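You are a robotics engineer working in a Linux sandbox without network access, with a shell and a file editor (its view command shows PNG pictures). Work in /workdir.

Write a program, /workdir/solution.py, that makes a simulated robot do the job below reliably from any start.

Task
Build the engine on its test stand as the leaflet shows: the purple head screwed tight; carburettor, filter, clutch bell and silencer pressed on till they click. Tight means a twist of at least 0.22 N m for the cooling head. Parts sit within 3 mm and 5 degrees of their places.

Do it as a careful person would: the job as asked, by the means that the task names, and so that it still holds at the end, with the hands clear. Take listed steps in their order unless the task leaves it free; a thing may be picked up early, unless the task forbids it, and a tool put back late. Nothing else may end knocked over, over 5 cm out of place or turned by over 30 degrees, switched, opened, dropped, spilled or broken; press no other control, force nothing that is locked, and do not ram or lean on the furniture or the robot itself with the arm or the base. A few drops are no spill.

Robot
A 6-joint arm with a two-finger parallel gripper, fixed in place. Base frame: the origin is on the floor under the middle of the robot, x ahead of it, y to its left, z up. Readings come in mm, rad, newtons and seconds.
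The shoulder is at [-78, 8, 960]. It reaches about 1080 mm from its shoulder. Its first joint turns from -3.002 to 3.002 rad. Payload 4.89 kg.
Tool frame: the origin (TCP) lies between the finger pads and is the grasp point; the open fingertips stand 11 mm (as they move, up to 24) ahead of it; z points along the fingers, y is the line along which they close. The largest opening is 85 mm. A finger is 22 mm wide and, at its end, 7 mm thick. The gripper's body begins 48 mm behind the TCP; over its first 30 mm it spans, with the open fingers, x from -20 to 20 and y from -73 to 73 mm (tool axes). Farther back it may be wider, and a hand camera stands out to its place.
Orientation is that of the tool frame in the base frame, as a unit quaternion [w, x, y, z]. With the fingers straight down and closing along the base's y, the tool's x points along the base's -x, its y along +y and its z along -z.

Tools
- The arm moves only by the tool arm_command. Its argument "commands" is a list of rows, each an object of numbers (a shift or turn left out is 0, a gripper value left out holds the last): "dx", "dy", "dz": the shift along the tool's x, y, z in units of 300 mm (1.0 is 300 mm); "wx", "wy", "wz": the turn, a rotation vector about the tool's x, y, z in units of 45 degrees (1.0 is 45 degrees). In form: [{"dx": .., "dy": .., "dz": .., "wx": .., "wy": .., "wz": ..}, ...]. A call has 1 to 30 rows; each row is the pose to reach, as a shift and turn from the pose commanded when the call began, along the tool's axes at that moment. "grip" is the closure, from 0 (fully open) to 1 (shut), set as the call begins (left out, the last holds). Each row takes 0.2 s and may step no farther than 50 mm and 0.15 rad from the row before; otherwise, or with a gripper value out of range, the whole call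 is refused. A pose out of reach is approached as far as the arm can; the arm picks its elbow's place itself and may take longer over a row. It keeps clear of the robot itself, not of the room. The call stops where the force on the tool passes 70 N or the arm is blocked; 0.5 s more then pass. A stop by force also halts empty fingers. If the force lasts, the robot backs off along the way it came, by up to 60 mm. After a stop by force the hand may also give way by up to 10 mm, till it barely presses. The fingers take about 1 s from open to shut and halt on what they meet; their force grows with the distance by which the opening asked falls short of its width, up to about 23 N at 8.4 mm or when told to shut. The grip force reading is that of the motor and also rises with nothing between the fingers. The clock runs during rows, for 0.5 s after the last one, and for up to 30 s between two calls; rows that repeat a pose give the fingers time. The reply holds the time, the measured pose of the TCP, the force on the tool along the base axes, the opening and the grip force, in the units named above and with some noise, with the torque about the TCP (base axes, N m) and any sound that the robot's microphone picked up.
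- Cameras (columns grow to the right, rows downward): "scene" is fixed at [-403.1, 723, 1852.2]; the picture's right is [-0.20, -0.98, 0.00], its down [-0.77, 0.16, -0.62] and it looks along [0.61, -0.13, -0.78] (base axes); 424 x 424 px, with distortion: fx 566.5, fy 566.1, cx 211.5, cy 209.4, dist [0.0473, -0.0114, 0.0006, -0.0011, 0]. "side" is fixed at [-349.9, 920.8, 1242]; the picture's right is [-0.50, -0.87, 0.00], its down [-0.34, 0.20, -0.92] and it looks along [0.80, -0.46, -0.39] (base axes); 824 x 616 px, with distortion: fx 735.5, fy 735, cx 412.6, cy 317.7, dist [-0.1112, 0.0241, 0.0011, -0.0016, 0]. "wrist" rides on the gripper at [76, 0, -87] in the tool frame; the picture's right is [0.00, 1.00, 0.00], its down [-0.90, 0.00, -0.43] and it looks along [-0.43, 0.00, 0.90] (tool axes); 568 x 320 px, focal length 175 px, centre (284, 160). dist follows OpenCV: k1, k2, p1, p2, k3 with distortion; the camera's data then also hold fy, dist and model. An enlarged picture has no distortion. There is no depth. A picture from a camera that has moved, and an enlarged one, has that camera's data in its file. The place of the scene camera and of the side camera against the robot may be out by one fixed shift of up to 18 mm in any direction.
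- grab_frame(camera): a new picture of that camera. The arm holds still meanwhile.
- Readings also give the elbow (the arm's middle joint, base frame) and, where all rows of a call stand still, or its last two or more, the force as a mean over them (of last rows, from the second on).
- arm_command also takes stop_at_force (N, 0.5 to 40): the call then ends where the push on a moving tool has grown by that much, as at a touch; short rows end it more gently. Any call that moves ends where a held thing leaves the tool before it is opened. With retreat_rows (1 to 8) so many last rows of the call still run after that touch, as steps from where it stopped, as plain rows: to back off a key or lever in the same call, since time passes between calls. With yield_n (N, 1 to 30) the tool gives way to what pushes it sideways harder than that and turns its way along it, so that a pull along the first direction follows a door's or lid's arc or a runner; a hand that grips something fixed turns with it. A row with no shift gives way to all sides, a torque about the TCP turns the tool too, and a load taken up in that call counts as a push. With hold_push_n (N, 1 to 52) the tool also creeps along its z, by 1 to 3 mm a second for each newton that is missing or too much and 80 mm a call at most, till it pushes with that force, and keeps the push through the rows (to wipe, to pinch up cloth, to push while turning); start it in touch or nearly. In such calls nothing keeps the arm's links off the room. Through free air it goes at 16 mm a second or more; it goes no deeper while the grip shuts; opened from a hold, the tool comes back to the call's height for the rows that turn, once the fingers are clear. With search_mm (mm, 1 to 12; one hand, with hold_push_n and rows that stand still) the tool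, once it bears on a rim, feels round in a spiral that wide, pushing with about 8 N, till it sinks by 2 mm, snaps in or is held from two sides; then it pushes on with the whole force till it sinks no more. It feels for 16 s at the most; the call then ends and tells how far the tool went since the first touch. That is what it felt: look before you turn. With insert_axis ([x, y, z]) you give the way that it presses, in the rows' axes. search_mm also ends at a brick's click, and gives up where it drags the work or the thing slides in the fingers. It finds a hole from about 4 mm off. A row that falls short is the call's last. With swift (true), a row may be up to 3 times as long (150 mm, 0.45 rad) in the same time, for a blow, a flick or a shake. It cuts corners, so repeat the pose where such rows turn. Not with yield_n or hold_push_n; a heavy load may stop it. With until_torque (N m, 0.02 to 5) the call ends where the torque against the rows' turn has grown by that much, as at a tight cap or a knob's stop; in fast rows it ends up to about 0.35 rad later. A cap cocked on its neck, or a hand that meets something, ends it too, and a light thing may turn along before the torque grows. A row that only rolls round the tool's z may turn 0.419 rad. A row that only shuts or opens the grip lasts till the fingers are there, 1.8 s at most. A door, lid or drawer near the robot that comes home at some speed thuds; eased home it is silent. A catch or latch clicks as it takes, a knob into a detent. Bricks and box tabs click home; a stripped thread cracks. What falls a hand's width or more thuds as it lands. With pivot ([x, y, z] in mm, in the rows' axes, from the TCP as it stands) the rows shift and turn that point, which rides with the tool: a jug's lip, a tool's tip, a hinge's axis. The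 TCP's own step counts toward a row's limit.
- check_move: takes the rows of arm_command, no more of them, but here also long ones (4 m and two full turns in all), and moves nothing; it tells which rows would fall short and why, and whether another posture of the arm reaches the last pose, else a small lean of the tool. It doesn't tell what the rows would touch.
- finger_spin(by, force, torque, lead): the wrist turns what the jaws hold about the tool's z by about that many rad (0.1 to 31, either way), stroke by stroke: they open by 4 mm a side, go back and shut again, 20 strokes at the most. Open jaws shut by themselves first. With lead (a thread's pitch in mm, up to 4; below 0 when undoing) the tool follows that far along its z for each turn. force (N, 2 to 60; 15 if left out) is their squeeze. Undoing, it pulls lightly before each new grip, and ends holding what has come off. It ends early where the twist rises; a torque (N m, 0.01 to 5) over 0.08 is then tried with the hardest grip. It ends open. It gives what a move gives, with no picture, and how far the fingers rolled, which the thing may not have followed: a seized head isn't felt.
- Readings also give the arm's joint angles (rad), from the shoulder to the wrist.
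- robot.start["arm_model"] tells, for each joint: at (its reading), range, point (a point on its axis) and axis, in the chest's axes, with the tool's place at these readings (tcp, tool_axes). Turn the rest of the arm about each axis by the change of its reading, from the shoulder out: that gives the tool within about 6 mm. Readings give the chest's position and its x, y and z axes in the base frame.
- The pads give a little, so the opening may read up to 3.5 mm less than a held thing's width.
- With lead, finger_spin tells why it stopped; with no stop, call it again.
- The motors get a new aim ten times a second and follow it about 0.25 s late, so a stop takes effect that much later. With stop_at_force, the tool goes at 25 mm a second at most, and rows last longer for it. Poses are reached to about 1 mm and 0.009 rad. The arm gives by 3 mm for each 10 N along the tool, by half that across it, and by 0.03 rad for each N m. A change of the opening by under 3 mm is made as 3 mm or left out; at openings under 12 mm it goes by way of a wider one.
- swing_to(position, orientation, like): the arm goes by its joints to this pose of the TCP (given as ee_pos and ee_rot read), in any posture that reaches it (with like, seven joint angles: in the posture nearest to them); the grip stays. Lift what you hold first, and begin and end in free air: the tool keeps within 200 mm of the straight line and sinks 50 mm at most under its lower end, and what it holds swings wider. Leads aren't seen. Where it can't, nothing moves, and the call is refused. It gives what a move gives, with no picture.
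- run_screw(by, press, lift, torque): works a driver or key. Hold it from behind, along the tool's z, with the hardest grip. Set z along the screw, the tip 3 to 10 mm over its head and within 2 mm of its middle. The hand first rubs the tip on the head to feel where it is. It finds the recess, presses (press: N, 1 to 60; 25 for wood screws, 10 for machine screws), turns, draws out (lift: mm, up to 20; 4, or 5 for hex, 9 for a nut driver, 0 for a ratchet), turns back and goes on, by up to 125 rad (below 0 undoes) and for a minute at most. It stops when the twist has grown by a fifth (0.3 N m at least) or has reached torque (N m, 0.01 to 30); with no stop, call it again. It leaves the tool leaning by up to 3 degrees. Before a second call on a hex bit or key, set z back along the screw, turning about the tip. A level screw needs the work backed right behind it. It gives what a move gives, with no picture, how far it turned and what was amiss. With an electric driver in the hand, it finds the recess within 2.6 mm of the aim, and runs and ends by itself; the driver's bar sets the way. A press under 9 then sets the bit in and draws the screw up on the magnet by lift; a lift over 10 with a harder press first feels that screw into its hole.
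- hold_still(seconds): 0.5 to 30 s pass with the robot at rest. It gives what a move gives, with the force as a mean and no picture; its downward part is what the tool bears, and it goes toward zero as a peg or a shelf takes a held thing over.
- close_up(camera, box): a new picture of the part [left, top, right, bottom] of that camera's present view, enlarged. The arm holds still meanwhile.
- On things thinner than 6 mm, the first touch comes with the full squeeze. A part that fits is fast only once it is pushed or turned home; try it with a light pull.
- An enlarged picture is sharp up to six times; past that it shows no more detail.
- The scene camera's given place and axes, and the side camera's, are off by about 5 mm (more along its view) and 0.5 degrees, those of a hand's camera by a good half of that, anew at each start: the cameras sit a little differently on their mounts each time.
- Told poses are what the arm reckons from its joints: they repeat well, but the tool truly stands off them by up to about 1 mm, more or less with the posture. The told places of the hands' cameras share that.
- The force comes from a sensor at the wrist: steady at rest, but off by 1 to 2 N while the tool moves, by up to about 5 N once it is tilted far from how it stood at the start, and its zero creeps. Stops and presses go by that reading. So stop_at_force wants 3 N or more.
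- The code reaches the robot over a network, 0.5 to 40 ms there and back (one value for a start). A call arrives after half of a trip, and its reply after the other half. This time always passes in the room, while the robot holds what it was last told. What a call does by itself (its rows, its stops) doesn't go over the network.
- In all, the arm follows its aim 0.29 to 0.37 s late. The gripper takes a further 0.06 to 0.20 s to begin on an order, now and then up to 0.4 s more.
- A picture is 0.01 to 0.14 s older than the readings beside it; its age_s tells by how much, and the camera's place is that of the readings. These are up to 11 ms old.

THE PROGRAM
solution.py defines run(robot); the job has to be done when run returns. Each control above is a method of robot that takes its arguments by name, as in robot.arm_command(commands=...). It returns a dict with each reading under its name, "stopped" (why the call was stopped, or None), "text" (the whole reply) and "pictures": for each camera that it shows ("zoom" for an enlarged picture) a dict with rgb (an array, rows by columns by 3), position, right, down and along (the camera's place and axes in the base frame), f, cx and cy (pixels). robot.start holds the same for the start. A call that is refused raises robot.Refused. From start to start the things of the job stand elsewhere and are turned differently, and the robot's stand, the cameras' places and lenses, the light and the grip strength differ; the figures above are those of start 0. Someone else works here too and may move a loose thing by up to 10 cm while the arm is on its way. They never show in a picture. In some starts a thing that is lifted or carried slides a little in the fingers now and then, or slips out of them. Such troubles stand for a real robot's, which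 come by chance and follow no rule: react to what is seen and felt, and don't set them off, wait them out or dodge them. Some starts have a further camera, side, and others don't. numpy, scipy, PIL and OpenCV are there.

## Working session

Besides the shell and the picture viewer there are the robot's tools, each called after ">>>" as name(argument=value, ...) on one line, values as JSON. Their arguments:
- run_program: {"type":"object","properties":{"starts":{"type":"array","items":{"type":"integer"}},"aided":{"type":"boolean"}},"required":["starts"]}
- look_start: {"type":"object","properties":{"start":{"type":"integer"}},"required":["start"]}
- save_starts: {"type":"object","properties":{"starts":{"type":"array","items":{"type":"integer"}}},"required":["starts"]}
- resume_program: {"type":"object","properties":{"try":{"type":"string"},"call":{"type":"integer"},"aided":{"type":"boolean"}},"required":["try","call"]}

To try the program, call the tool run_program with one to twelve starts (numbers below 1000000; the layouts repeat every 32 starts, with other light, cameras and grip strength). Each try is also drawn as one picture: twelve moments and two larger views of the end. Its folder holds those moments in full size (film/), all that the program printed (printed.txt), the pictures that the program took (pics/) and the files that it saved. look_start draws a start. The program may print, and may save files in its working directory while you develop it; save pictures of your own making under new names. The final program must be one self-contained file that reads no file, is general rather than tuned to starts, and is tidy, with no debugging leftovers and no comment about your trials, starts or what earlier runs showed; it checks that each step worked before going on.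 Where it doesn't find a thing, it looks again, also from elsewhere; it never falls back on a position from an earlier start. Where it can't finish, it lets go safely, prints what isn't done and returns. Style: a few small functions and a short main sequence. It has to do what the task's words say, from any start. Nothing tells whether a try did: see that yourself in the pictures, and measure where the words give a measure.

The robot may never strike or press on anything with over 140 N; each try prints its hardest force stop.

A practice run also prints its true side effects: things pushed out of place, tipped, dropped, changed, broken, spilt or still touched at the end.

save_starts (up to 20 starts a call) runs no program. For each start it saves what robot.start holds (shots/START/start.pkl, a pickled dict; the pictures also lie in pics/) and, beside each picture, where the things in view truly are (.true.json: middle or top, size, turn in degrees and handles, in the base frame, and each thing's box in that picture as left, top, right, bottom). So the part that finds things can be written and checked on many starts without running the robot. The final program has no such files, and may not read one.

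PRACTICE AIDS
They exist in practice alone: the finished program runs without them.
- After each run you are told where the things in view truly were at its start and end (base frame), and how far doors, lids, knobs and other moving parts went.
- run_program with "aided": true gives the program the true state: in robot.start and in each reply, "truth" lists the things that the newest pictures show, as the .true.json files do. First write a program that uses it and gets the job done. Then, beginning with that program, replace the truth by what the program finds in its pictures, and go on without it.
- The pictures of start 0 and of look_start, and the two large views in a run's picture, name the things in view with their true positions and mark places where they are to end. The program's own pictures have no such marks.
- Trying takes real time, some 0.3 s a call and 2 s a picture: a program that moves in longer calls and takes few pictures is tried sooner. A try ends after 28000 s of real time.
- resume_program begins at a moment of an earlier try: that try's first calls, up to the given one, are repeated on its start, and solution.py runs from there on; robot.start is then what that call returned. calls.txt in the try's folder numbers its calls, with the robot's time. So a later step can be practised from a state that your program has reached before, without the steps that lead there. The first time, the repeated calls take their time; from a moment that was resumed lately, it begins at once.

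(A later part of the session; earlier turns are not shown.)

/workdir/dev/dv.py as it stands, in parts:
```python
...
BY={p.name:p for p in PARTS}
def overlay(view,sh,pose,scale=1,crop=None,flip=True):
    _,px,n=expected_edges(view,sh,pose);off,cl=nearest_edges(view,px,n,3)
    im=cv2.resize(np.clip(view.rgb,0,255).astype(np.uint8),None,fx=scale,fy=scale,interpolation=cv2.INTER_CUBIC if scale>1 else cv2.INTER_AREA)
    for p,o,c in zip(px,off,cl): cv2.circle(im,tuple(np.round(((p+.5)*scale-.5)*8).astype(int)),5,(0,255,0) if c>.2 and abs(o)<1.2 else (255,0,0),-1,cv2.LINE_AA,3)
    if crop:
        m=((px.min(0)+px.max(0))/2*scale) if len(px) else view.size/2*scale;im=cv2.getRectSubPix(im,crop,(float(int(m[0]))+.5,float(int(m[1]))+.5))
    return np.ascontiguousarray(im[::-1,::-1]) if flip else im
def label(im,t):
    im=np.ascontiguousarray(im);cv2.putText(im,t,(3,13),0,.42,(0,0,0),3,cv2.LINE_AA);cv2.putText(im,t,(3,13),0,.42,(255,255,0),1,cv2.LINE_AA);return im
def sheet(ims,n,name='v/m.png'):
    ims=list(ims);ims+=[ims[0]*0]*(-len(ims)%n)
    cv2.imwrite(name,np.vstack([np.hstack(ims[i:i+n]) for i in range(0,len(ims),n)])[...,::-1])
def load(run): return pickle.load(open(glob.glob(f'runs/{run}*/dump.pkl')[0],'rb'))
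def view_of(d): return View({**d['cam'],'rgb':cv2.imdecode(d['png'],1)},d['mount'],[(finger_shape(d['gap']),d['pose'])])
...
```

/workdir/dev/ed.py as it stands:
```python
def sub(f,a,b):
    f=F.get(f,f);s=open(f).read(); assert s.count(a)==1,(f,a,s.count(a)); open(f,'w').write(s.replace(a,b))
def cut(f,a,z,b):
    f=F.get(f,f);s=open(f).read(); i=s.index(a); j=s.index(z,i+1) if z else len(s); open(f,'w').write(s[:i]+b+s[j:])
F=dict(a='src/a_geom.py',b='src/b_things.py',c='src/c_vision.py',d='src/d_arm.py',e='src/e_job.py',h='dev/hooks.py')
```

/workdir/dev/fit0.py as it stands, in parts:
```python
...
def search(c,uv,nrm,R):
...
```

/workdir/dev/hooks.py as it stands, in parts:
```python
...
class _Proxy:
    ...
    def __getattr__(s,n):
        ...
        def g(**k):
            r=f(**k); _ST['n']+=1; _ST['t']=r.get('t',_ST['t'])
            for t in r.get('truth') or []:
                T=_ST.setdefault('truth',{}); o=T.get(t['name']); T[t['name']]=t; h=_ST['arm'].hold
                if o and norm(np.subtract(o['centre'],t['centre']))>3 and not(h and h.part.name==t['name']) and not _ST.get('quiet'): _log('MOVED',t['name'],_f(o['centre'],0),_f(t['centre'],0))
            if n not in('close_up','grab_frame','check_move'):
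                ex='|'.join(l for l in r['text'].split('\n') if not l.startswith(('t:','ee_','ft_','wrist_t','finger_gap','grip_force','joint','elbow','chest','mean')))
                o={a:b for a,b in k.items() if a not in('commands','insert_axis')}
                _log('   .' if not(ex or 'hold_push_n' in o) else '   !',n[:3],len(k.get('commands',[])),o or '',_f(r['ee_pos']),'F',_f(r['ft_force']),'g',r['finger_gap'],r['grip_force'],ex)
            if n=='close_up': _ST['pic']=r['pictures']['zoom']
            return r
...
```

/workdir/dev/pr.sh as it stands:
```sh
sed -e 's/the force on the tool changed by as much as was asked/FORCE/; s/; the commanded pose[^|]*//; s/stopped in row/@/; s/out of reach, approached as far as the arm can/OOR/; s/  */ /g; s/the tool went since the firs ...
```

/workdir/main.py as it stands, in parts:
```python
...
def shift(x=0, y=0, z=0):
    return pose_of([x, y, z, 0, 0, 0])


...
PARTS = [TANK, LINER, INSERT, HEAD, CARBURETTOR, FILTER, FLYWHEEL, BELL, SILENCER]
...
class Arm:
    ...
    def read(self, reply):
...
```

```bash
cd /workdir; for s in 3 4 5; do echo == $s; grep -B6 -A3 'slipped out' runs/012_start$s/log.txt | dev/pr.sh | cut -c1-230; done; grep -h MOVED runs/012*/log.txt
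```

```text
== 3
[104|222] PICK cooling head gap 50.8 post (199 -3) spin 0 lean 0 roll -0
[105|225] MOVED wide model wheel (336 986 776) (262 912 776)
[105|225] MOVED wide model wheel (262 912 776) (336 986 776)
[105|225] MOVED narrow model wheel (258 1057 771) (184 983 771)
[105|225] MOVED narrow model wheel (184 983 771) (258 1057 771)
[105|225] ! arm 4 (263.8 698.5 924.9) F (0.3 0.0 -0.8) g 39.3 0.7 @ 4: the held thing left the tool
[105|225] SAY cooling head: it slipped out of the fingers
[106|226] MOVED cooling head (222 720 775) (207 703 764)
[106|226] MOVED wide model wheel (336 986 776) (262 912 776)
[106|226] MOVED wide model wheel (262 912 776) (336 986 776)
--
[263|636] . arm 1 {'grip': 1.0} (686.8 443.6 772.5) F (1.3 0.2 1.5) g 33.6 35.5 
[264|636] HOLD0 clutch bell (0.5 -0.0 1.4 -0.0 -1.0 -0.1) 0.90 gap 33.6 true (-1.8 -0.5 0.1)
[264|636] PICK clutch bell gap 33.6 post (132 119) spin 0 lean 65 roll 0
[265|638] . arm 2 (687.3 443.8 849.7) F (0.4 0.1 0.4) g 33.6 36.1 
[266|639] . arm 3 (620.2 490.1 849.8) F (0.9 0.0 0.1) g 33.6 35.1 
[267|640] ! arm 4 (620.0 490.3 803.3) F (1.0 0.2 0.9) g 0.0 1.1 @ 4: the held thing left the tool
[267|640] SAY clutch bell: it slipped out of the fingers
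[268|642] . arm 4 (620.0 490.0 939.9) F (0.1 0.7 0.5) g 0.0 20.7 
[269|645] . arm 14 (449.1 476.0 1069.8) F (0.1 0.4 -0.4) g 0.0 20.8 
[270|647] . arm 1 {'grip': 0.0} (449.1 476.0 1069.8) F (0.0 0.9 -0.1) g 85.3 0.0 
== 4
[67|167] . arm 9 {'stop_at_force': 6} (996.1 66.5 787.0) F (0.0 -0.8 0.2) g 42.8 0.1 
[68|168] . arm 1 {'grip': 1.0} (996.1 66.4 787.2) F (0.0 -0.8 0.4) g 28.3 41.6 
[69|168] HOLD0 cylinder liner (-0.1 0.6 1.0 -0.1 -0.9 0.1) 0.78 gap 28.3 true (-1.6 -0.3 -0.7)
[69|168] PICK cylinder liner gap 28.3 post (27 4) spin 0 lean -10 roll -0
[70|170] . arm 2 (996.5 67.4 849.0) F (-0.2 -0.6 -0.7) g 22.3 0.7 
[71|171] ! arm 8 (994.8 65.8 850.0) F (0.1 -0.9 -0.9) g 0.0 33.9 @ 1: the held thing left the tool
[71|171] SAY cylinder liner: it slipped out of the fingers
[72|172] . arm 3 (994.4 65.5 938.6) F (-0.1 -0.6 -1.1) g 0.0 33.9 
[73|174] . arm 8 (806.0 122.3 1069.8) F (0.0 -0.2 -0.3) g 0.0 33.3 
[74|176] . arm 1 {'grip': 0.0} (806.1 122.2 1069.8) F (0.1 -0.5 -0.2) g 85.1 0.0 
== 5
[108|234] . arm 1 (510.0 464.9 819.0) F (0.3 0.1 0.3) g 65.5 0.1 
[109|237] . arm 9 {'stop_at_force': 6} (510.9 464.7 788.7) F (0.4 0.1 0.5) g 65.5 0.1 
[110|239] . arm 1 {'grip': 1.0} (510.9 464.8 788.9) F (0.2 0.0 0.4) g 52.1 40.9 
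[111|239] HOLD0 cooling head (-0.5 -0.3 1.6 -0.1 0.1 0.0) 0.87 gap 52.1 true (-1.1 -0.1 0.4)
[111|239] PICK cooling head gap 52.1 post (277 -19) spin 0 lean 0 roll -0
[112|241] ! arm 4 (510.6 464.4 925.7) F (0.3 0.1 -0.3) g 37.2 0.9 heard: thud|@ 4: the held thing left the tool
[112|241] SAY cooling head: it slipped out of the fingers
[113|242] MOVED cooling head (507 479 772) (516 469 764)
[113|242] . arm 1 (510.5 464.6 940.8) F (0.7 0.1 -0.1) g 0.0 22.6 
[114|244] . arm 7 (413.8 512.4 1070.8) F (0.7 0.4 -0.1) g 0.0 22.4 
[14|32] MOVED wide model wheel (226 1089 776) (301 1163 776)
[15|32] MOVED wide model wheel (301 1163 776) (226 1089 776)
[15|32] MOVED wide model wheel (226 1089 776) (301 1163 776)
[16|42] MOVED wide model wheel (301 1163 776) (226 1089 776)
[34|114] MOVED wide model wheel (226 1089 776) (301 1163 776)
[35|116] MOVED fuel tank (535 833 762) (580 795 762)
[35|116] MOVED wide model wheel (301 1163 776) (226 1089 776)
[35|116] MOVED wide model wheel (226 1089 776) (301 1163 776)
[36|116] MOVED wide model wheel (301 1163 776) (226 1089 776)
[36|116] MOVED wide model wheel (226 1089 776) (301 1163 776)
[37|121] MOVED wide model wheel (301 1163 776) (226 1089 776)
[37|121] MOVED wide model wheel (226 1089 776) (301 1163 776)
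[64|219] MOVED wide model wheel (301 1163 776) (226 1089 776)
[112|316] MOVED cylinder liner (491 760 831) (491 760 827)
[130|346] MOVED wide model wheel (226 1089 776) (301 1163 776)
[131|347] MOVED wide model wheel (301 1163 776) (226 1089 776)
[131|347] MOVED wide model wheel (226 1089 776) (301 1163 776)
[132|347] MOVED wide model wheel (301 1163 776) (226 1089 776)
[132|347] MOVED wide model wheel (226 1089 776) (301 1163 776)
[133|347] MOVED wide model wheel (301 1163 776) (226 1089 776)
[133|347] MOVED wide model wheel (226 1089 776) (301 1163 776)
[134|347] MOVED wide model wheel (301 1163 776) (226 1089 776)
[134|347] MOVED wide model wheel (226 1089 776) (301 1163 776)
[135|347] MOVED wide model wheel (301 1163 776) (226 1089 776)
[135|347] MOVED wide model wheel (226 1089 776) (301 1163 776)
[136|347] MOVED wide model wheel (301 1163 776) (226 1089 776)
[136|347] MOVED wide model wheel (226 1089 776) (301 1163 776)
[137|347] MOVED wide model wheel (301 1163 776) (226 1089 776)
[137|347] MOVED wide model wheel (226 1089 776) (301 1163 776)
[138|347] MOVED wide model wheel (301 1163 776) (226 1089 776)
[138|347] MOVED wide model wheel (226 1089 776) (301 1163 776)
[139|347] MOVED wide model wheel (301 1163 776) (226 1089 776)
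[139|347] MOVED wide model wheel (226 1089 776) (301 1163 776)
[140|347] MOVED wide model wheel (301 1163 776) (226 1089 776)
[140|347] MOVED wide model wheel (226 1089 776) (301 1163 776)
[141|347] MOVED wide model wheel (301 1163 776) (226 1089 776)
[141|347] MOVED wide model wheel (226 1089 776) (301 1163 776)
[142|347] MOVED wide model wheel (301 1163 776) (226 1089 776)
[142|347] MOVED wide model wheel (226 1089 776) (301 1163 776)
[143|366] MOVED wide model wheel (301 1163 776) (226 1089 776)
[143|366] MOVED wide model wheel (226 1089 776) (301 1163 776)
[152|379] MOVED wide model wheel (301 1163 776) (226 1089 776)
[164|396] MOVED wide model wheel (226 1089 776) (301 1163 776)
[165|398] MOVED wide model wheel (301 1163 776) (226 1089 776)
[165|398] MOVED wide model wheel (226 1089 776) (301 1163 776)
[166|398] MOVED wide model wheel (301 1163 776) (226 1089 776)
[166|398] MOVED wide model wheel (226 1089 776) (301 1163 776)
[167|399] MOVED wide model wheel (301 1163 776) (226 1089 776)
[167|399] MOVED wide model wheel (226 1089 776) (301 1163 776)
[168|402] MOVED wide model wheel (301 1163 776) (226 1089 776)
[168|402] MOVED wide model wheel (226 1089 776) (301 1163 776)
[169|404] MOVED wide model wheel (301 1163 776) (226 1089 776)
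[169|404] MOVED wide model wheel (226 1089 776) (301 1163 776)
[170|404] MOVED wide model wheel (301 1163 776) (226 1089 776)
[170|404] MOVED wide model wheel (226 1089 776) (301 1163 776)
[171|406] MOVED wide model wheel (301 1163 776) (226 1089 776)
[171|406] MOVED wide model wheel (226 1089 776) (301 1163 776)
[172|408] MOVED wide model wheel (301 1163 776) (226 1089 776)
[288|704] MOVED wide model wheel (226 1089 776) (301 1163 776)
[289|707] MOVED wide model wheel (301 1163 776) (226 1089 776)
[289|707] MOVED wide model wheel (226 1089 776) (301 1163 776)
[289|707] MOVED narrow model wheel (148 1160 771) (223 1234 771)
[290|709] MOVED wide model wheel (301 1163 776) (226 1089 776)
[290|709] MOVED wide model wheel (226 1089 776) (301 1163 776)
[290|709] MOVED narrow model wheel (223 1234 771) (148 1160 771)
[290|709] MOVED narrow model wheel (148 1160 771) (223 1234 771)
[291|709] MOVED wide model wheel (301 1163 776) (226 1089 776)
[291|709] MOVED wide model wheel (226 1089 776) (301 1163 776)
[291|709] MOVED narrow model wheel (223 1234 771) (148 1160 771)
[291|709] MOVED narrow model wheel (148 1160 771) (223 1234 771)
[292|713] MOVED wide model wheel (301 1163 776) (226 1089 776)
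[292|713] MOVED wide model wheel (226 1089 776) (301 1163 776)
[292|713] MOVED narrow model wheel (223 1234 771) (148 1160 771)
[292|713] MOVED narrow model wheel (148 1160 771) (223 1234 771)
[293|715] MOVED wide model wheel (301 1163 776) (226 1089 776)
[293|715] MOVED wide model wheel (226 1089 776) (301 1163 776)
[293|715] MOVED narrow model wheel (223 1234 771) (148 1160 771)
[293|715] MOVED narrow model wheel (148 1160 771) (223 1234 771)
[294|717] MOVED wide model wheel (301 1163 776) (226 1089 776)
[294|717] MOVED wide model wheel (226 1089 776) (301 1163 776)
[294|717] MOVED narrow model wheel (223 1234 771) (148 1160 771)
[294|717] MOVED narrow model wheel (148 1160 771) (223 1234 771)
[295|717] MOVED wide model wheel (301 1163 776) (226 1089 776)
[295|717] MOVED wide model wheel (226 1089 776) (301 1163 776)
[295|717] MOVED narrow model wheel (223 1234 771) (148 1160 771)
[295|717] MOVED narrow model wheel (148 1160 771) (223 1234 771)
[296|718] MOVED wide model wheel (301 1163 776) (226 1089 776)
[296|718] MOVED wide model wheel (226 1089 776) (301 1163 776)
[296|718] MOVED narrow model wheel (223 1234 771) (148 1160 771)
[296|718] MOVED narrow model wheel (148 1160 771) (223 1234 771)
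[297|720] MOVED wide model wheel (301 1163 776) (226 1089 776)
[297|720] MOVED wide model wheel (226 1089 776) (301 1163 776)
[297|720] MOVED narrow model wheel (223 1234 771) (148 1160 771)
[298|721] MOVED wide model wheel (301 1163 776) (226 1089 776)
[298|721] MOVED wide model wheel (226 1089 776) (301 1163 776)
[299|721] MOVED wide model wheel (301 1163 776) (226 1089 776)
[299|721] MOVED wide model wheel (226 1089 776) (301 1163 776)
[300|721] MOVED wide model wheel (301 1163 776) (226 1089 776)
[300|721] MOVED wide model wheel (226 1089 776) (301 1163 776)
[301|725] MOVED wide model wheel (301 1163 776) (226 1089 776)
[301|725] MOVED wide model wheel (226 1089 776) (301 1163 776)
[302|726] MOVED wide model wheel (301 1163 776) (226 1089 776)
[302|726] MOVED wide model wheel (226 1089 776) (301 1163 776)
[303|729] MOVED wide model wheel (301 1163 776) (226 1089 776)
[303|729] MOVED wide model wheel (226 1089 776) (301 1163 776)
[304|731] MOVED wide model wheel (301 1163 776) (226 1089 776)
[304|731] MOVED wide model wheel (226 1089 776) (301 1163 776)
[305|732] MOVED wide model wheel (301 1163 776) (226 1089 776)
[305|732] MOVED wide model wheel (226 1089 776) (301 1163 776)
[306|733] MOVED wide model wheel (301 1163 776) (226 1089 776)
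[306|733] MOVED wide model wheel (226 1089 776) (301 1163 776)
[307|734] MOVED wide model wheel (301 1163 776) (226 1089 776)
[307|734] MOVED wide model wheel (226 1089 776) (301 1163 776)
[308|735] MOVED wide model wheel (301 1163 776) (226 1089 776)
[308|735] MOVED wide model wheel (226 1089 776) (301 1163 776)
[309|737] MOVED wide model wheel (301 1163 776) (226 1089 776)
[309|737] MOVED wide model wheel (226 1089 776) (301 1163 776)
[310|738] MOVED wide model wheel (301 1163 776) (226 1089 776)
[310|738] MOVED wide model wheel (226 1089 776) (301 1163 776)
[91|240] MOVED cylinder liner (597 584 830) (598 584 827)
[97|248] MOVED wide model wheel (332 912 776) (407 986 776)
[98|250] MOVED wide model wheel (407 986 776) (332 912 776)
[98|250] MOVED wide model wheel (332 912 776) (407 986 776)
[99|250] MOVED wide model wheel (407 986 776) (332 912 776)
[99|250] MOVED wide model wheel (332 912 776) (407 986 776)
[100|251] MOVED wide model wheel (407 986 776) (332 912 776)
[100|251] MOVED wide model wheel (332 912 776) (407 986 776)
[101|253] MOVED wide model wheel (407 986 776) (332 912 776)
[101|253] MOVED wide model wheel (332 912 776) (407 986 776)
[102|255] MOVED wide model wheel (407 986 776) (332 912 776)
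[102|255] MOVED wide model wheel (332 912 776) (407 986 776)
[103|255] MOVED wide model wheel (407 986 776) (332 912 776)
[103|255] MOVED wide model wheel (332 912 776) (407 986 776)
[104|257] MOVED wide model wheel (407 986 776) (332 912 776)
[104|257] MOVED wide model wheel (332 912 776) (407 986 776)
[105|258] MOVED wide model wheel (407 986 776) (332 912 776)
[117|274] MOVED wide model wheel (332 912 776) (407 986 776)
[117|274] MOVED narrow model wheel (255 983 771) (329 1057 771)
[118|275] MOVED wide model wheel (407 986 776) (332 912 776)
[118|275] MOVED wide model wheel (332 912 776) (407 986 776)
[118|275] MOVED narrow model wheel (329 1057 771) (255 983 771)
[118|275] MOVED narrow model wheel (255 983 771) (329 1057 771)
[119|275] MOVED wide model wheel (407 986 776) (332 912 776)
[119|275] MOVED wide model wheel (332 912 776) (407 986 776)
[119|275] MOVED narrow model wheel (329 1057 771) (255 983 771)
[119|275] MOVED narrow model wheel (255 983 771) (329 1057 771)
[120|277] MOVED wide model wheel (407 986 776) (332 912 776)
[120|277] MOVED wide model wheel (332 912 776) (407 986 776)
[120|277] MOVED narrow model wheel (329 1057 771) (255 983 771)
[120|277] MOVED narrow model wheel (255 983 771) (329 1057 771)
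[121|280] MOVED wide model wheel (407 986 776) (332 912 776)
[121|280] MOVED wide model wheel (332 912 776) (407 986 776)
[121|280] MOVED narrow model wheel (329 1057 771) (255 983 771)
[121|280] MOVED narrow model wheel (255 983 771) (329 1057 771)
[122|282] MOVED wide model wheel (407 986 776) (332 912 776)
[122|282] MOVED wide model wheel (332 912 776) (407 986 776)
[122|282] MOVED narrow model wheel (329 1057 771) (255 983 771)
[122|282] MOVED narrow model wheel (255 983 771) (329 1057 771)
[123|282] MOVED wide model wheel (407 986 776) (332 912 776)
[123|282] MOVED wide model wheel (332 912 776) (407 986 776)
[123|282] MOVED narrow model wheel (329 1057 771) (255 983 771)
[123|282] MOVED narrow model wheel (255 983 771) (329 1057 771)
[124|284] MOVED wide model wheel (407 986 776) (332 912 776)
[124|284] MOVED wide model wheel (332 912 776) (407 986 776)
[124|284] MOVED narrow model wheel (329 1057 771) (255 983 771)
[124|284] MOVED narrow model wheel (255 983 771) (329 1057 771)
[125|286] MOVED wide model wheel (407 986 776) (332 912 776)
[236|580] MOVED wide model wheel (332 912 776) (407 986 776)
[237|582] MOVED wide model wheel (407 986 776) (332 912 776)
[237|582] MOVED wide model wheel (332 912 776) (407 986 776)
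[237|582] MOVED narrow model wheel (329 1057 771) (255 983 771)
[237|582] MOVED narrow model wheel (255 983 771) (329 1057 771)
[238|584] MOVED wide model wheel (407 986 776) (332 912 776)
[238|584] MOVED wide model wheel (332 912 776) (407 986 776)
[238|584] MOVED narrow model wheel (329 1057 771) (255 983 771)
[238|584] MOVED narrow model wheel (255 983 771) (329 1057 771)
[239|584] MOVED wide model wheel (407 986 776) (332 912 776)
[239|584] MOVED wide model wheel (332 912 776) (407 986 776)
[239|584] MOVED narrow model wheel (329 1057 771) (255 983 771)
[239|584] MOVED narrow model wheel (255 983 771) (329 1057 771)
[240|588] MOVED wide model wheel (407 986 776) (332 912 776)
[240|588] MOVED wide model wheel (332 912 776) (407 986 776)
[240|588] MOVED narrow model wheel (329 1057 771) (255 983 771)
[240|588] MOVED narrow model wheel (255 983 771) (329 1057 771)
[241|590] MOVED wide model wheel (407 986 776) (332 912 776)
[241|590] MOVED wide model wheel (332 912 776) (407 986 776)
[241|590] MOVED narrow model wheel (329 1057 771) (255 983 771)
[241|590] MOVED narrow model wheel (255 983 771) (329 1057 771)
[242|592] MOVED wide model wheel (407 986 776) (332 912 776)
[242|592] MOVED wide model wheel (332 912 776) (407 986 776)
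[242|592] MOVED narrow model wheel (329 1057 771) (255 983 771)
[242|592] MOVED narrow model wheel (255 983 771) (329 1057 771)
< truncated lines 238-811 >
...18 776)
[117|247] MOVED wide model wheel (297 1018 776) (371 1092 776)
[117|247] MOVED narrow model wheel (293 1163 771) (219 1089 771)
[118|249] MOVED wide model wheel (371 1092 776) (297 1018 776)
[118|249] MOVED wide model wheel (297 1018 776) (371 1092 776)
[118|249] MOVED narrow model wheel (219 1089 771) (293 1163 771)
[119|249] MOVED wide model wheel (371 1092 776) (297 1018 776)
[119|249] MOVED narrow model wheel (293 1163 771) (219 1089 771)
[119|249] MOVED wide model wheel (297 1018 776) (371 1092 776)
[119|249] MOVED narrow model wheel (219 1089 771) (293 1163 771)
[120|250] MOVED wide model wheel (371 1092 776) (297 1018 776)
[120|250] MOVED narrow model wheel (293 1163 771) (219 1089 771)
[120|250] MOVED wide model wheel (297 1018 776) (371 1092 776)
[120|250] MOVED narrow model wheel (219 1089 771) (293 1163 771)
[121|253] MOVED wide model wheel (371 1092 776) (297 1018 776)
[121|253] MOVED narrow model wheel (293 1163 771) (219 1089 771)
[121|253] MOVED wide model wheel (297 1018 776) (371 1092 776)
[121|253] MOVED narrow model wheel (219 1089 771) (293 1163 771)
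[122|255] MOVED wide model wheel (371 1092 776) (297 1018 776)
[122|255] MOVED narrow model wheel (293 1163 771) (219 1089 771)
[122|255] MOVED wide model wheel (297 1018 776) (371 1092 776)
[122|255] MOVED narrow model wheel (219 1089 771) (293 1163 771)
[123|255] MOVED wide model wheel (371 1092 776) (297 1018 776)
[123|255] MOVED narrow model wheel (293 1163 771) (219 1089 771)
[123|255] MOVED wide model wheel (297 1018 776) (371 1092 776)
[123|255] MOVED narrow model wheel (219 1089 771) (293 1163 771)
[124|257] MOVED wide model wheel (371 1092 776) (297 1018 776)
[124|257] MOVED wide model wheel (297 1018 776) (371 1092 776)
[124|257] MOVED narrow model wheel (293 1163 771) (219 1089 771)
[125|260] MOVED wide model wheel (371 1092 776) (297 1018 776)
[141|395] MOVED wide model wheel (297 1018 776) (371 1092 776)
[141|395] MOVED narrow model wheel (219 1089 771) (293 1163 771)
[142|397] MOVED wide model wheel (371 1092 776) (297 1018 776)
[142|397] MOVED wide model wheel (297 1018 776) (371 1092 776)
[142|397] MOVED narrow model wheel (293 1163 771) (219 1089 771)
[142|397] MOVED narrow model wheel (219 1089 771) (293 1163 771)
[143|397] MOVED wide model wheel (371 1092 776) (297 1018 776)
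[143|397] MOVED wide model wheel (297 1018 776) (371 1092 776)
[143|397] MOVED narrow model wheel (293 1163 771) (219 1089 771)
[143|397] MOVED narrow model wheel (219 1089 771) (293 1163 771)
[144|400] MOVED wide model wheel (371 1092 776) (297 1018 776)
[144|400] MOVED wide model wheel (297 1018 776) (371 1092 776)
[144|400] MOVED narrow model wheel (293 1163 771) (219 1089 771)
[144|400] MOVED narrow model wheel (219 1089 771) (293 1163 771)
[145|403] MOVED wide model wheel (371 1092 776) (297 1018 776)
[145|403] MOVED wide model wheel (297 1018 776) (371 1092 776)
[145|403] MOVED narrow model wheel (293 1163 771) (219 1089 771)
[145|403] MOVED narrow model wheel (219 1089 771) (293 1163 771)
[146|404] MOVED wide model wheel (371 1092 776) (297 1018 776)
[146|404] MOVED wide model wheel (297 1018 776) (371 1092 776)
[146|404] MOVED narrow model wheel (293 1163 771) (219 1089 771)
[146|404] MOVED narrow model wheel (219 1089 771) (293 1163 771)
[147|404] MOVED wide model wheel (371 1092 776) (297 1018 776)
[147|404] MOVED wide model wheel (297 1018 776) (371 1092 776)
[147|404] MOVED narrow model wheel (293 1163 771) (219 1089 771)
[147|404] MOVED narrow model wheel (219 1089 771) (293 1163 771)
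[148|406] MOVED wide model wheel (371 1092 776) (297 1018 776)
[148|406] MOVED wide model wheel (297 1018 776) (371 1092 776)
[148|406] MOVED narrow model wheel (293 1163 771) (219 1089 771)
[148|406] MOVED narrow model wheel (219 1089 771) (293 1163 771)
[149|409] MOVED wide model wheel (371 1092 776) (297 1018 776)
[258|590] MOVED wide model wheel (297 1018 776) (371 1092 776)
[259|593] MOVED wide model wheel (371 1092 776) (297 1018 776)
[259|593] MOVED wide model wheel (297 1018 776) (371 1092 776)
[259|593] MOVED narrow model wheel (293 1163 771) (219 1089 771)
[259|593] MOVED narrow model wheel (219 1089 771) (293 1163 771)
[260|594] MOVED wide model wheel (371 1092 776) (297 1018 776)
[260|594] MOVED wide model wheel (297 1018 776) (371 1092 776)
[260|594] MOVED narrow model wheel (293 1163 771) (219 1089 771)
[260|594] MOVED narrow model wheel (219 1089 771) (293 1163 771)
[261|594] MOVED wide model wheel (371 1092 776) (297 1018 776)
[261|594] MOVED wide model wheel (297 1018 776) (371 1092 776)
[261|594] MOVED narrow model wheel (293 1163 771) (219 1089 771)
[261|594] MOVED narrow model wheel (219 1089 771) (293 1163 771)
[262|599] MOVED wide model wheel (371 1092 776) (297 1018 776)
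[262|599] MOVED wide model wheel (297 1018 776) (371 1092 776)
[262|599] MOVED narrow model wheel (293 1163 771) (219 1089 771)
[262|599] MOVED narrow model wheel (219 1089 771) (293 1163 771)
[263|601] MOVED wide model wheel (371 1092 776) (297 1018 776)
[263|601] MOVED wide model wheel (297 1018 776) (371 1092 776)
[263|601] MOVED narrow model wheel (293 1163 771) (219 1089 771)
[263|601] MOVED narrow model wheel (219 1089 771) (293 1163 771)
[264|602] MOVED wide model wheel (371 1092 776) (297 1018 776)
[264|602] MOVED wide model wheel (297 1018 776) (371 1092 776)
[264|602] MOVED narrow model wheel (293 1163 771) (219 1089 771)
[264|602] MOVED narrow model wheel (219 1089 771) (293 1163 771)
[265|602] MOVED wide model wheel (371 1092 776) (297 1018 776)
[265|602] MOVED wide model wheel (297 1018 776) (371 1092 776)
[265|602] MOVED narrow model wheel (293 1163 771) (219 1089 771)
[265|602] MOVED narrow model wheel (219 1089 771) (293 1163 771)
[266|604] MOVED wide model wheel (371 1092 776) (297 1018 776)
[266|604] MOVED wide model wheel (297 1018 776) (371 1092 776)
[266|604] MOVED narrow model wheel (293 1163 771) (219 1089 771)
[266|604] MOVED narrow model wheel (219 1089 771) (293 1163 771)
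[267|606] MOVED wide model wheel (371 1092 776) (297 1018 776)
[267|606] MOVED wide model wheel (297 1018 776) (371 1092 776)
[267|606] MOVED narrow model wheel (293 1163 771) (219 1089 771)
[268|607] MOVED wide model wheel (371 1092 776) (297 1018 776)
[268|607] MOVED wide model wheel (297 1018 776) (371 1092 776)
[269|607] MOVED wide model wheel (371 1092 776) (297 1018 776)
[269|607] MOVED wide model wheel (297 1018 776) (371 1092 776)
[270|607] MOVED wide model wheel (371 1092 776) (297 1018 776)
[270|607] MOVED wide model wheel (297 1018 776) (371 1092 776)
[271|611] MOVED wide model wheel (371 1092 776) (297 1018 776)
[271|611] MOVED wide model wheel (297 1018 776) (371 1092 776)
[272|613] MOVED wide model wheel (371 1092 776) (297 1018 776)
[272|613] MOVED wide model wheel (297 1018 776) (371 1092 776)
[273|615] MOVED wide model wheel (371 1092 776) (297 1018 776)
[273|615] MOVED wide model wheel (297 1018 776) (371 1092 776)
[274|616] MOVED wide model wheel (371 1092 776) (297 1018 776)
[274|616] MOVED wide model wheel (297 1018 776) (371 1092 776)
[275|617] MOVED wide model wheel (371 1092 776) (297 1018 776)
[275|617] MOVED wide model wheel (297 1018 776) (371 1092 776)
[276|618] MOVED wide model wheel (371 1092 776) (297 1018 776)
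[276|618] MOVED wide model wheel (297 1018 776) (371 1092 776)
[277|620] MOVED wide model wheel (371 1092 776) (297 1018 776)
[277|620] MOVED wide model wheel (297 1018 776) (371 1092 776)
[278|621] MOVED wide model wheel (371 1092 776) (297 1018 776)
[278|621] MOVED wide model wheel (297 1018 776) (371 1092 776)
[279|622] MOVED wide model wheel (371 1092 776) (297 1018 776)
[279|622] MOVED wide model wheel (297 1018 776) (371 1092 776)
[89|187] MOVED wide model wheel (262 983 776) (336 1057 776)
[90|188] MOVED wide model wheel (336 1057 776) (262 983 776)
[90|188] MOVED wide model wheel (262 983 776) (336 1057 776)
[91|188] MOVED wide model wheel (336 1057 776) (262 983 776)
[91|188] MOVED wide model wheel (262 983 776) (336 1057 776)
[92|188] MOVED wide model wheel (336 1057 776) (262 983 776)
[92|188] MOVED wide model wheel (262 983 776) (336 1057 776)
[93|188] MOVED wide model wheel (336 1057 776) (262 983 776)
[93|188] MOVED wide model wheel (262 983 776) (336 1057 776)
[94|188] MOVED wide model wheel (336 1057 776) (262 983 776)
[94|188] MOVED wide model wheel (262 983 776) (336 1057 776)
[95|188] MOVED wide model wheel (336 1057 776) (262 983 776)
[95|188] MOVED wide model wheel (262 983 776) (336 1057 776)
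[96|188] MOVED wide model wheel (336 1057 776) (262 983 776)
[96|188] MOVED wide model wheel (262 983 776) (336 1057 776)
[97|188] MOVED wide model wheel (336 1057 776) (262 983 776)
[97|188] MOVED wide model wheel (262 983 776) (336 1057 776)
[98|188] MOVED wide model wheel (336 1057 776) (262 983 776)
[98|188] MOVED wide model wheel (262 983 776) (336 1057 776)
[99|188] MOVED wide model wheel (336 1057 776) (262 983 776)
[99|188] MOVED wide model wheel (262 983 776) (336 1057 776)
[100|188] MOVED wide model wheel (336 1057 776) (262 983 776)
[100|188] MOVED wide model wheel (262 983 776) (336 1057 776)
[101|212] MOVED wide model wheel (336 1057 776) (262 983 776)
[101|212] MOVED wide model wheel (262 983 776) (336 1057 776)
[110|225] MOVED wide model wheel (336 1057 776) (262 983 776)
[124|244] MOVED wide model wheel (262 983 776) (336 1057 776)
[125|245] MOVED wide model wheel (336 1057 776) (262 983 776)
[125|245] MOVED wide model wheel (262 983 776) (336 1057 776)
[125|245] MOVED narrow model wheel (184 1054 771) (258 1128 771)
[126|245] MOVED wide model wheel (336 1057 776) (262 983 776)
[126|245] MOVED wide model wheel (262 983 776) (336 1057 776)
[126|245] MOVED narrow model wheel (258 1128 771) (184 1054 771)
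[126|245] MOVED narrow model wheel (184 1054 771) (258 1128 771)
[127|247] MOVED wide model wheel (336 1057 776) (262 983 776)
[127|247] MOVED wide model wheel (262 983 776) (336 1057 776)
[127|247] MOVED narrow model wheel (258 1128 771) (184 1054 771)
[127|247] MOVED narrow model wheel (184 1054 771) (258 1128 771)
[128|249] MOVED wide model wheel (336 1057 776) (262 983 776)
[128|249] MOVED wide model wheel (262 983 776) (336 1057 776)
[128|249] MOVED narrow model wheel (258 1128 771) (184 1054 771)
[128|249] MOVED narrow model wheel (184 1054 771) (258 1128 771)
[129|251] MOVED wide model wheel (336 1057 776) (262 983 776)
[129|251] MOVED wide model wheel (262 983 776) (336 1057 776)
[129|251] MOVED narrow model wheel (258 1128 771) (184 1054 771)
[129|251] MOVED narrow model wheel (184 1054 771) (258 1128 771)
[130|251] MOVED wide model wheel (336 1057 776) (262 983 776)
[130|251] MOVED wide model wheel (262 983 776) (336 1057 776)
[130|251] MOVED narrow model wheel (258 1128 771) (184 1054 771)
[130|251] MOVED narrow model wheel (184 1054 771) (258 1128 771)
[131|254] MOVED wide model wheel (336 1057 776) (262 983 776)
[131|254] MOVED wide model wheel (262 983 776) (336 1057 776)
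[131|254] MOVED narrow model wheel (258 1128 771) (184 1054 771)
[132|256] MOVED wide model wheel (336 1057 776) (262 983 776)
[252|568] MOVED wide model wheel (262 983 776) (336 1057 776)
[253|571] MOVED wide model wheel (336 1057 776) (262 983 776)
[253|571] MOVED wide model wheel (262 983 776) (336 1057 776)
[253|571] MOVED narrow model wheel (184 1054 771) (258 1128 771)
[254|572] MOVED wide model wheel (336 1057 776) (262 983 776)
[254|572] MOVED wide model wheel (262 983 776) (336 1057 776)
[254|572] MOVED narrow model wheel (258 1128 771) (184 1054 771)
[254|572] MOVED narrow model wheel (184 1054 771) (258 1128 771)
[255|572] MOVED wide model wheel (336 1057 776) (262 983 776)
[255|572] MOVED wide model wheel (262 983 776) (336 1057 776)
[255|572] MOVED narrow model wheel (258 1128 771) (184 1054 771)
[255|572] MOVED narrow model wheel (184 1054 771) (258 1128 771)
[256|576] MOVED wide model wheel (336 1057 776) (262 983 776)
[256|576] MOVED wide model wheel (262 983 776) (336 1057 776)
[256|576] MOVED narrow model wheel (258 1128 771) (184 1054 771)
[256|576] MOVED narrow model wheel (184 1054 771) (258 1128 771)
[257|579] MOVED wide model wheel (336 1057 776) (262 983 776)
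[257|579] MOVED wide model wheel (262 983 776) (336 1057 776)
[257|579] MOVED narrow model wheel (258 1128 771) (184 1054 771)
[257|579] MOVED narrow model wheel (184 1054 771) (258 1128 771)
[258|580] MOVED wide model wheel (336 1057 776) (262 983 776)
[258|580] MOVED wide model wheel (262 983 776) (336 1057 776)
[258|580] MOVED narrow model wheel (258 1128 771) (184 1054 771)
[258|580] MOVED narrow model wheel (184 1054 771) (258 1128 771)
[259|580] MOVED wide model wheel (336 1057 776) (262 983 776)
[259|580] MOVED wide model wheel (262 983 776) (336 1057 776)
[259|580] MOVED narrow model wheel (258 1128 771) (184 1054 771)
[259|580] MOVED narrow model wheel (184 1054 771) (258 1128 771)
[260|582] MOVED wide model wheel (336 1057 776) (262 983 776)
[260|582] MOVED wide model wheel (262 983 776) (336 1057 776)
[260|582] MOVED narrow model wheel (258 1128 771) (184 1054 771)
[260|582] MOVED narrow model wheel (184 1054 771) (258 1128 771)
[261|584] MOVED wide model wheel (336 1057 776) (262 983 776)
[261|584] MOVED wide model wheel (262 983 776) (336 1057 776)
[261|584] MOVED narrow model wheel (258 1128 771) (184 1054 771)
[262|585] MOVED wide model wheel (336 1057 776) (262 983 776)
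[262|585] MOVED wide model wheel (262 983 776) (336 1057 776)
[263|585] MOVED wide model wheel (336 1057 776) (262 983 776)
[263|585] MOVED wide model wheel (262 983 776) (336 1057 776)
[264|585] MOVED wide model wheel (336 1057 776) (262 983 776)
[264|585] MOVED wide model wheel (262 983 776) (336 1057 776)
[265|589] MOVED wide model wheel (336 1057 776) (262 983 776)
[265|589] MOVED wide model wheel (262 983 776) (336 1057 776)
[266|590] MOVED wide model wheel (336 1057 776) (262 983 776)
[266|590] MOVED wide model wheel (262 983 776) (336 1057 776)
[267|591] MOVED wide model wheel (336 1057 776) (262 983 776)
[267|591] MOVED wide model wheel (262 983 776) (336 1057 776)
[268|594] MOVED wide model wheel (336 1057 776) (262 983 776)
[268|594] MOVED wide model wheel (262 983 776) (336 1057 776)
[269|596] MOVED wide model wheel (336 1057 776) (262 983 776)
[269|596] MOVED wide model wheel (262 983 776) (336 1057 776)
[270|597] MOVED wide model wheel (336 1057 776) (262 983 776)
[270|597] MOVED wide model wheel (262 983 776) (336 1057 776)
[271|598] MOVED wide model wheel (336 1057 776) (262 983 776)
[271|598] MOVED wide model wheel (262 983 776) (336 1057 776)
[272|599] MOVED wide model wheel (336 1057 776) (262 983 776)
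[272|599] MOVED wide model wheel (262 983 776) (336 1057 776)
[273|600] MOVED wide model wheel (336 1057 776) (262 983 776)
[273|600] MOVED wide model wheel (262 983 776) (336 1057 776)
[274|602] MOVED wide model wheel (336 1057 776) (262 983 776)
[274|602] MOVED wide model wheel (262 983 776) (336 1057 776)
[275|604] MOVED wide model wheel (336 1057 776) (262 983 776)
[275|604] MOVED wide model wheel (262 983 776) (336 1057 776)
```

```bash
cd /workdir && cat > dev/st.py <<'EOF'
import sys,re,glob,numpy as np,collections
np.set_printoptions(suppress=True,linewidth=200,precision=1)
tag=sys.argv[1];D=collections.defaultdict(list)
for r in sys.argv[2:]:
  for f in sorted(glob.glob(f'runs/{r}*/log.txt')):
    for l in open(f):
        m=re.search(rf' {tag} ([a-z ]+?) (?:True |False )?\((.*?)\) ?([\d.]+)?(?:.*true \((.*?)\))?',l)
        if m: D[m[1]].append((np.array(m[2].split(),float),float(m[3] or 0),np.array((m[4] or 'nan nan nan').split(),float)))
for k,v in D.items():
    a,s,t=map(np.array,zip(*v));print(f'{k[-8:]:8}',len(a),'med',np.median(a,0),'dev',np.abs(a-np.median(a,0)).max(0),f's {s.min():.2f}/{np.median(s):.2f}','true',np.nanmedian(t,0),np.nanmax(np.abs(t-np.nanmedian(t,0)),0))
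EOF
for t in HOLD0 HOLD SEATED; do echo $t; python3 -W ignore dev/st.py $t 012; done
```

```text
HOLD0
uel tank 9 med [-1.5  0.   3.1  0.  -0.7  0. ] dev [0.5 0.3 1.5 0.1 0.6 0.4] s 0.58/0.65 true [-2.1 -0.3 -0.1] [1.1 1.3 0.7]
er liner 10 med [-0.3  0.1  1.6  0.   0.6  0. ] dev [0.8 0.5 0.7 0.1 1.8 0.1] s 0.69/0.74 true [-1.  -0.2 -0.8] [0.8 1.1 1.1]
g insert 7 med [-0.4  0.   1.4  0.  -0.3  0. ] dev [0.5 0.2 0.5 0.  0.5 0. ] s 0.78/0.85 true [-0.6 -0.2 -0.5] [0.8 0.9 0.8]
ing head 11 med [ 0.   0.   1.2  0.  -0.8  0. ] dev [0.6 0.5 1.1 0.2 1.5 0.3] s 0.71/0.77 true [-1.2  0.   0.2] [1.  0.8 0.8]
burettor 8 med [-0.1  0.1  1.4 -0.1 -0.8  0.1] dev [0.4 0.4 1.  0.2 2.9 0.2] s 0.61/0.69 true [-1.1  0.2 -0.5] [0.6 0.8 0.8]
r filter 7 med [ 0.2 -0.1  0.8  0.  -1.   0. ] dev [0.3 0.4 0.3 0.1 0.9 0. ] s 0.64/0.70 true [-0.5 -0.1 -0.5] [0.7 0.9 0.8]
flywheel 7 med [-0.1  0.   1.3  0.   0.4  0. ] dev [0.6 0.3 0.5 0.  0.6 0. ] s 0.75/0.80 true [-1.4  0.2 -0.2] [1.2 0.7 0.4]
tch bell 8 med [ 0.2  0.   1.6  0.  -0.6 -0.1] dev [ 1.   0.3  2.2  0.  22.1  0.2] s 0.39/0.90 true [-0.9  0.   0.1] [1.2 1.  6.5]
silencer 6 med [ 0.5 -0.1  1.2  0.   0.9 -0.1] dev [1.1 0.5 0.5 0.  0.4 0.2] s 0.64/0.72 true [-0.2 -0.1 -0.2] [1.8 0.3 0.9]
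HOLD
uel tank 8 med [-0.3 -0.2  0.3  0.1 -0.1 -0.1] dev [0.7 0.6 0.6 0.2 0.5 0.3] s 0.65/0.71 true [-1.6 -0.2 -0.1] [1.4 0.7 1. ]
er liner 7 med [0.1 0.  0.  0.  0.1 0. ] dev [0.6 0.5 0.7 0.1 1.4 0. ] s 0.69/0.75 true [-0.7 -0.4 -0.3] [0.7 1.3 1.5]
g insert 7 med [-0.1  0.   0.3  0.  -0.3  0. ] dev [0.7 0.3 0.5 0.1 0.5 0. ] s 0.82/0.84 true [-0.6  0.1  0.1] [1.1 1.5 1.5]
ing head 7 med [-0.1  0.1  0.2  0.   0.   0. ] dev [0.4 0.2 0.4 0.1 0.2 0. ] s 0.71/0.75 true [-1.1  0.  -0.2] [1.1 1.1 1. ]
burettor 7 med [ 0.5  0.1 -0.6  0.  -0.8  0.1] dev [1.2 0.4 2.1 0.1 1.  0.2] s 0.59/0.69 true [-1.1  0.  -0.3] [1.7 0.2 3.9]
r filter 7 med [-0.3  0.1  0.4  0.  -2.2  0. ] dev [0.9 0.3 2.2 0.1 1.2 0. ] s 0.54/0.63 true [-0.7  0.2 -0.2] [1.1 0.2 4.5]
flywheel 7 med [ 0.2  0.   0.5  0.  -0.2  0. ] dev [1.  0.4 0.9 0.  0.8 0.1] s 0.73/0.79 true [-0.8 -0.1  0.3] [0.7 0.5 1.4]
tch bell 10 med [ 0.3  0.  -0.1  0.   0.   0. ] dev [2.5 0.1 3.  0.1 9.6 0.1] s 0.38/0.90 true [-0.8  0.2 -0.3] [3.6 1.  7.4]
silencer 6 med [-0.5  0.   0.1  0.  -0.4 -0.1] dev [0.7 0.1 0.9 0.  1.6 0.2] s 0.66/0.70 true [ 0.2  0.1 -0.2] [1.1 0.3 0.6]
SEATED
uel tank 8 med [-0.1  0.1 -2.2  0.3 -0.2 -0.1] dev [0.  0.2 0.2 0.4 0.2 0.3] s 0.66/0.72 true [-1.2 -0.6 -1.1] [0.4 0.9 0.8]
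er liner 7 med [ 0.   0.   0.5 -0.1 -0.5  0. ] dev [0.1 0.2 0.4 0.4 0.4 0. ] s 0.89/0.92 true [0.3 0.  0.3] [1.  0.9 0.8]
g insert 7 med [ 0.  -0.1 -0.1  0.   0.   0. ] dev [0.1 0.3 1.5 0.2 0.2 0. ] s 0.74/0.86 true [ 0.2  0.  -0.1] [1.1 1.4 0.8]
ing head 7 med [-0.2 -0.1 -0.7  0.2 -0.4  0. ] dev [0.1 0.1 0.5 0.2 0.7 0. ] s 0.78/0.84 true [ 0.3 -0.1  0. ] [1.  1.  0.8]
burettor 7 med [-0.1 -0.1  0.3  0.1 -0.3  0. ] dev [0.  0.1 0.4 0.2 0.1 0.5] s 0.76/0.85 true [-1.  -0.5  1.4] [0.9 1.3 0.8]
r filter 7 med [-0.1  0.   0.1  0.1 -0.1  0. ] dev [0.1 0.1 0.2 0.4 0.2 0. ] s 0.69/0.76 true [-1.  -0.5  0.5] [0.9 1.3 0.8]
flywheel 7 med [0.  0.  2.3 0.1 0.  0. ] dev [0.1 0.4 2.8 0.2 0.2 0. ] s 0.71/0.82 true [-0.2 -0.1  0.3] [0.8 0.7 1.3]
tch bell 6 med [ 0.   0.1  3.2 -0.1  0.2  0. ] dev [0.2 0.4 0.5 0.2 0.5 0. ] s 0.83/0.94 true [-0.2  0.1  1. ] [0.8 0.8 0.7]
silencer 6 med [ 0.   0.  -1.1 -0.1  0.2  0. ] dev [0.1 0.1 0.4 0.2 0.1 0. ] s 0.75/0.78 true [0.3 0.2 0.8] [0.8 1.  0.8]
```

```bash
cd /workdir && sed -i '/MOVED.*wheel (/{/flywheel/!d}' runs/012*/log.txt && python3 - <<'EOF'
exec(open('dev/ed.py').read())
sub('h',"if o and norm(","if o and t['name'] in [p.name for p in PARTS] and norm(")
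sub('h',"t['centre']))>3 ","t['centre']))>5 ")
EOF
grep -h CAL runs/012*/log.txt | cut -c1-110; sed -n '/^\[270|/,$p' runs/012_start3/log.txt | grep -v -e '   \. ' -e silencer | dev/pr.sh | cut -c1-150 | head -14; sed -n '/^\[74|/,/^\[102|/p' runs/012_start4/log.txt | grep liner | cut -c1-150 | head -5; cat > dev/dd.py <<'EOF'
from dv import *
# run:part:from:to ...
ims=[]
for a in sys.argv[1:]:
    run,part,lo,hi=a.split(':')
    for d in load(run):
        if part in d['part'] and int(lo)<=d['n']<=int(hi) and d['kind']!='seated' and d['part'] in BY:
            p=d['pose']@d['res'] if d['kind']=='hold' else d['res'][1]
            if p is None: p=shift(*d['point'])
            ims.append(label(overlay(view_of(d),BY[d['part']].shape,p,.8,(280,250)),f"{run[4:]} {d['n']} {d['kind'][0]} {d['part'][-5:]} "+(f"{d['res'][0]:.2f}" if d['kind']=='detect' else '')))
sheet(ims[:20],min(len(ims),5))
EOF
python3 dev/dd.py 012_start3:bell:270:305 012_start4:liner:74:102
```

```text
[15|32] CAL (-0.56 -0.90 7.01 -0.32 0.03 0.08) (490.7 760.2 739.2 -0.0 0.0 45.2) rough off (-2.6 0.5 0.8 0.0 -
[24|37] CAL (1.63 2.58 8.38 -0.32 -0.05 0.23) (596.8 583.3 739.7 -0.0 0.0 45.1) rough off (-7.6 -0.5 0.3 -0.0 
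[15|32] CAL (2.60 0.06 -1.48 -0.13 0.02 -0.21) (934.7 140.0 740.0 -0.0 0.0 0.2) rough off (-0.8 -3.3 -0.0 0.0 
[15|31] CAL (-3.47 -2.86 8.06 -0.04 0.03 -0.17) (526.6 582.8 739.7 -0.0 0.0 45.2) rough off (1.0 4.2 0.3 -0.0 
[16|31] CAL (-0.11 -0.89 2.77 0.01 -0.24 -0.16) (934.7 140.4 739.9 0.0 0.0 0.2) rough off (-0.2 1.4 0.1 -0.0 -
[15|31] CAL (0.82 -0.85 6.45 0.01 -0.06 0.03) (491.5 618.3 740.2 -0.0 0.0 45.0) rough off (-0.1 -1.8 -0.2 0.0 
[16|31] CAL (0.99 -3.03 -0.24 -0.18 0.14 0.06) (562.3 689.7 740.0 0.0 0.0 45.1) rough off (1.0 -2.9 0.0 -0.0 -
[16|31] CAL (0.12 -0.44 3.96 -0.21 0.11 0.08) (526.8 652.9 740.6 -0.0 0.0 45.1) rough off (-2.9 -0.6 -0.6 0.0 
[273|647] detect clutch bell 0.32 (653.8 455.3 750.7) ax (0.00 0.00 1.00) yaw 90.0
[274|647] detect clutch bell 0.27 (631.8 590.5 759.4) ax (0.95 0.31 -0.00) yaw -72.2
[297|707] detect clutch bell 0.31 (657.7 455.6 750.7) ax (-0.00 0.00 1.00) yaw 90.0
[301|717] HOLD0 clutch bell (0.1 -0.1 -0.7 0.0 -22.7 -0.0) 0.39 gap 36.3 true (0.3 1.0 -6.4)
[301|717] PICK clutch bell gap 36.3 post (292 3) spin 180 lean -30 roll -0
[305|723] HOLD clutch bell (-2.2 0.1 -2.8 -0.0 -1.3 0.0) 0.38 gap 36.3 true (1.6 1.2 -6.8)
[306|723] sight (-0.1 -0.9 -0.7) 0.84
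[308|728] ! arm 12 {'stop_at_force': 5} (614.4 495.9 796.1) F (1.3 -0.2 1.2) g 34.0 35.8 @ 6: FORCE
[308|728] adv (0.3 -0.4 13.7 -0.1 0.2 -0.0)
[309|730] ! arm 4 {'hold_push_n': 7} (611.7 498.3 796.0) F (3.7 -2.1 0.6) g 34.0 34.7 
[311|732] ! arm 7 {'stop_at_force': 5} (612.0 498.7 796.0) F (2.6 -0.5 1.6) g 34.0 35.6 @ 3: FORCE
[311|732] adv (0.2 -0.7 10.0 -0.1 0.2 -0.0)
[311|732] IN clutch bell False (0.2 -0.7 10.0 -0.1 0.2 -0.0)
[313|734] HOLD clutch bell (1.0 0.1 -3.1 -0.0 9.6 0.0) 0.53 gap 34.0 true (2.9 0.7 -7.7)
[78|176]   detect cylinder liner 0.17 (941.1 263.2 752.7) ax (-0.46 0.88 0.10) yaw 27.6
[80|176]   detect cylinder liner 0.24 (774.4 124.9 752.7) ax (1.00 -0.00 0.10) yaw -90.2
[96|229]   detect cylinder liner 0.62 (997.3 121.8 752.7) ax (-0.10 0.99 0.10) yaw 5.5
[102|229] SAY cylinder liner: the hand cannot get at it
```

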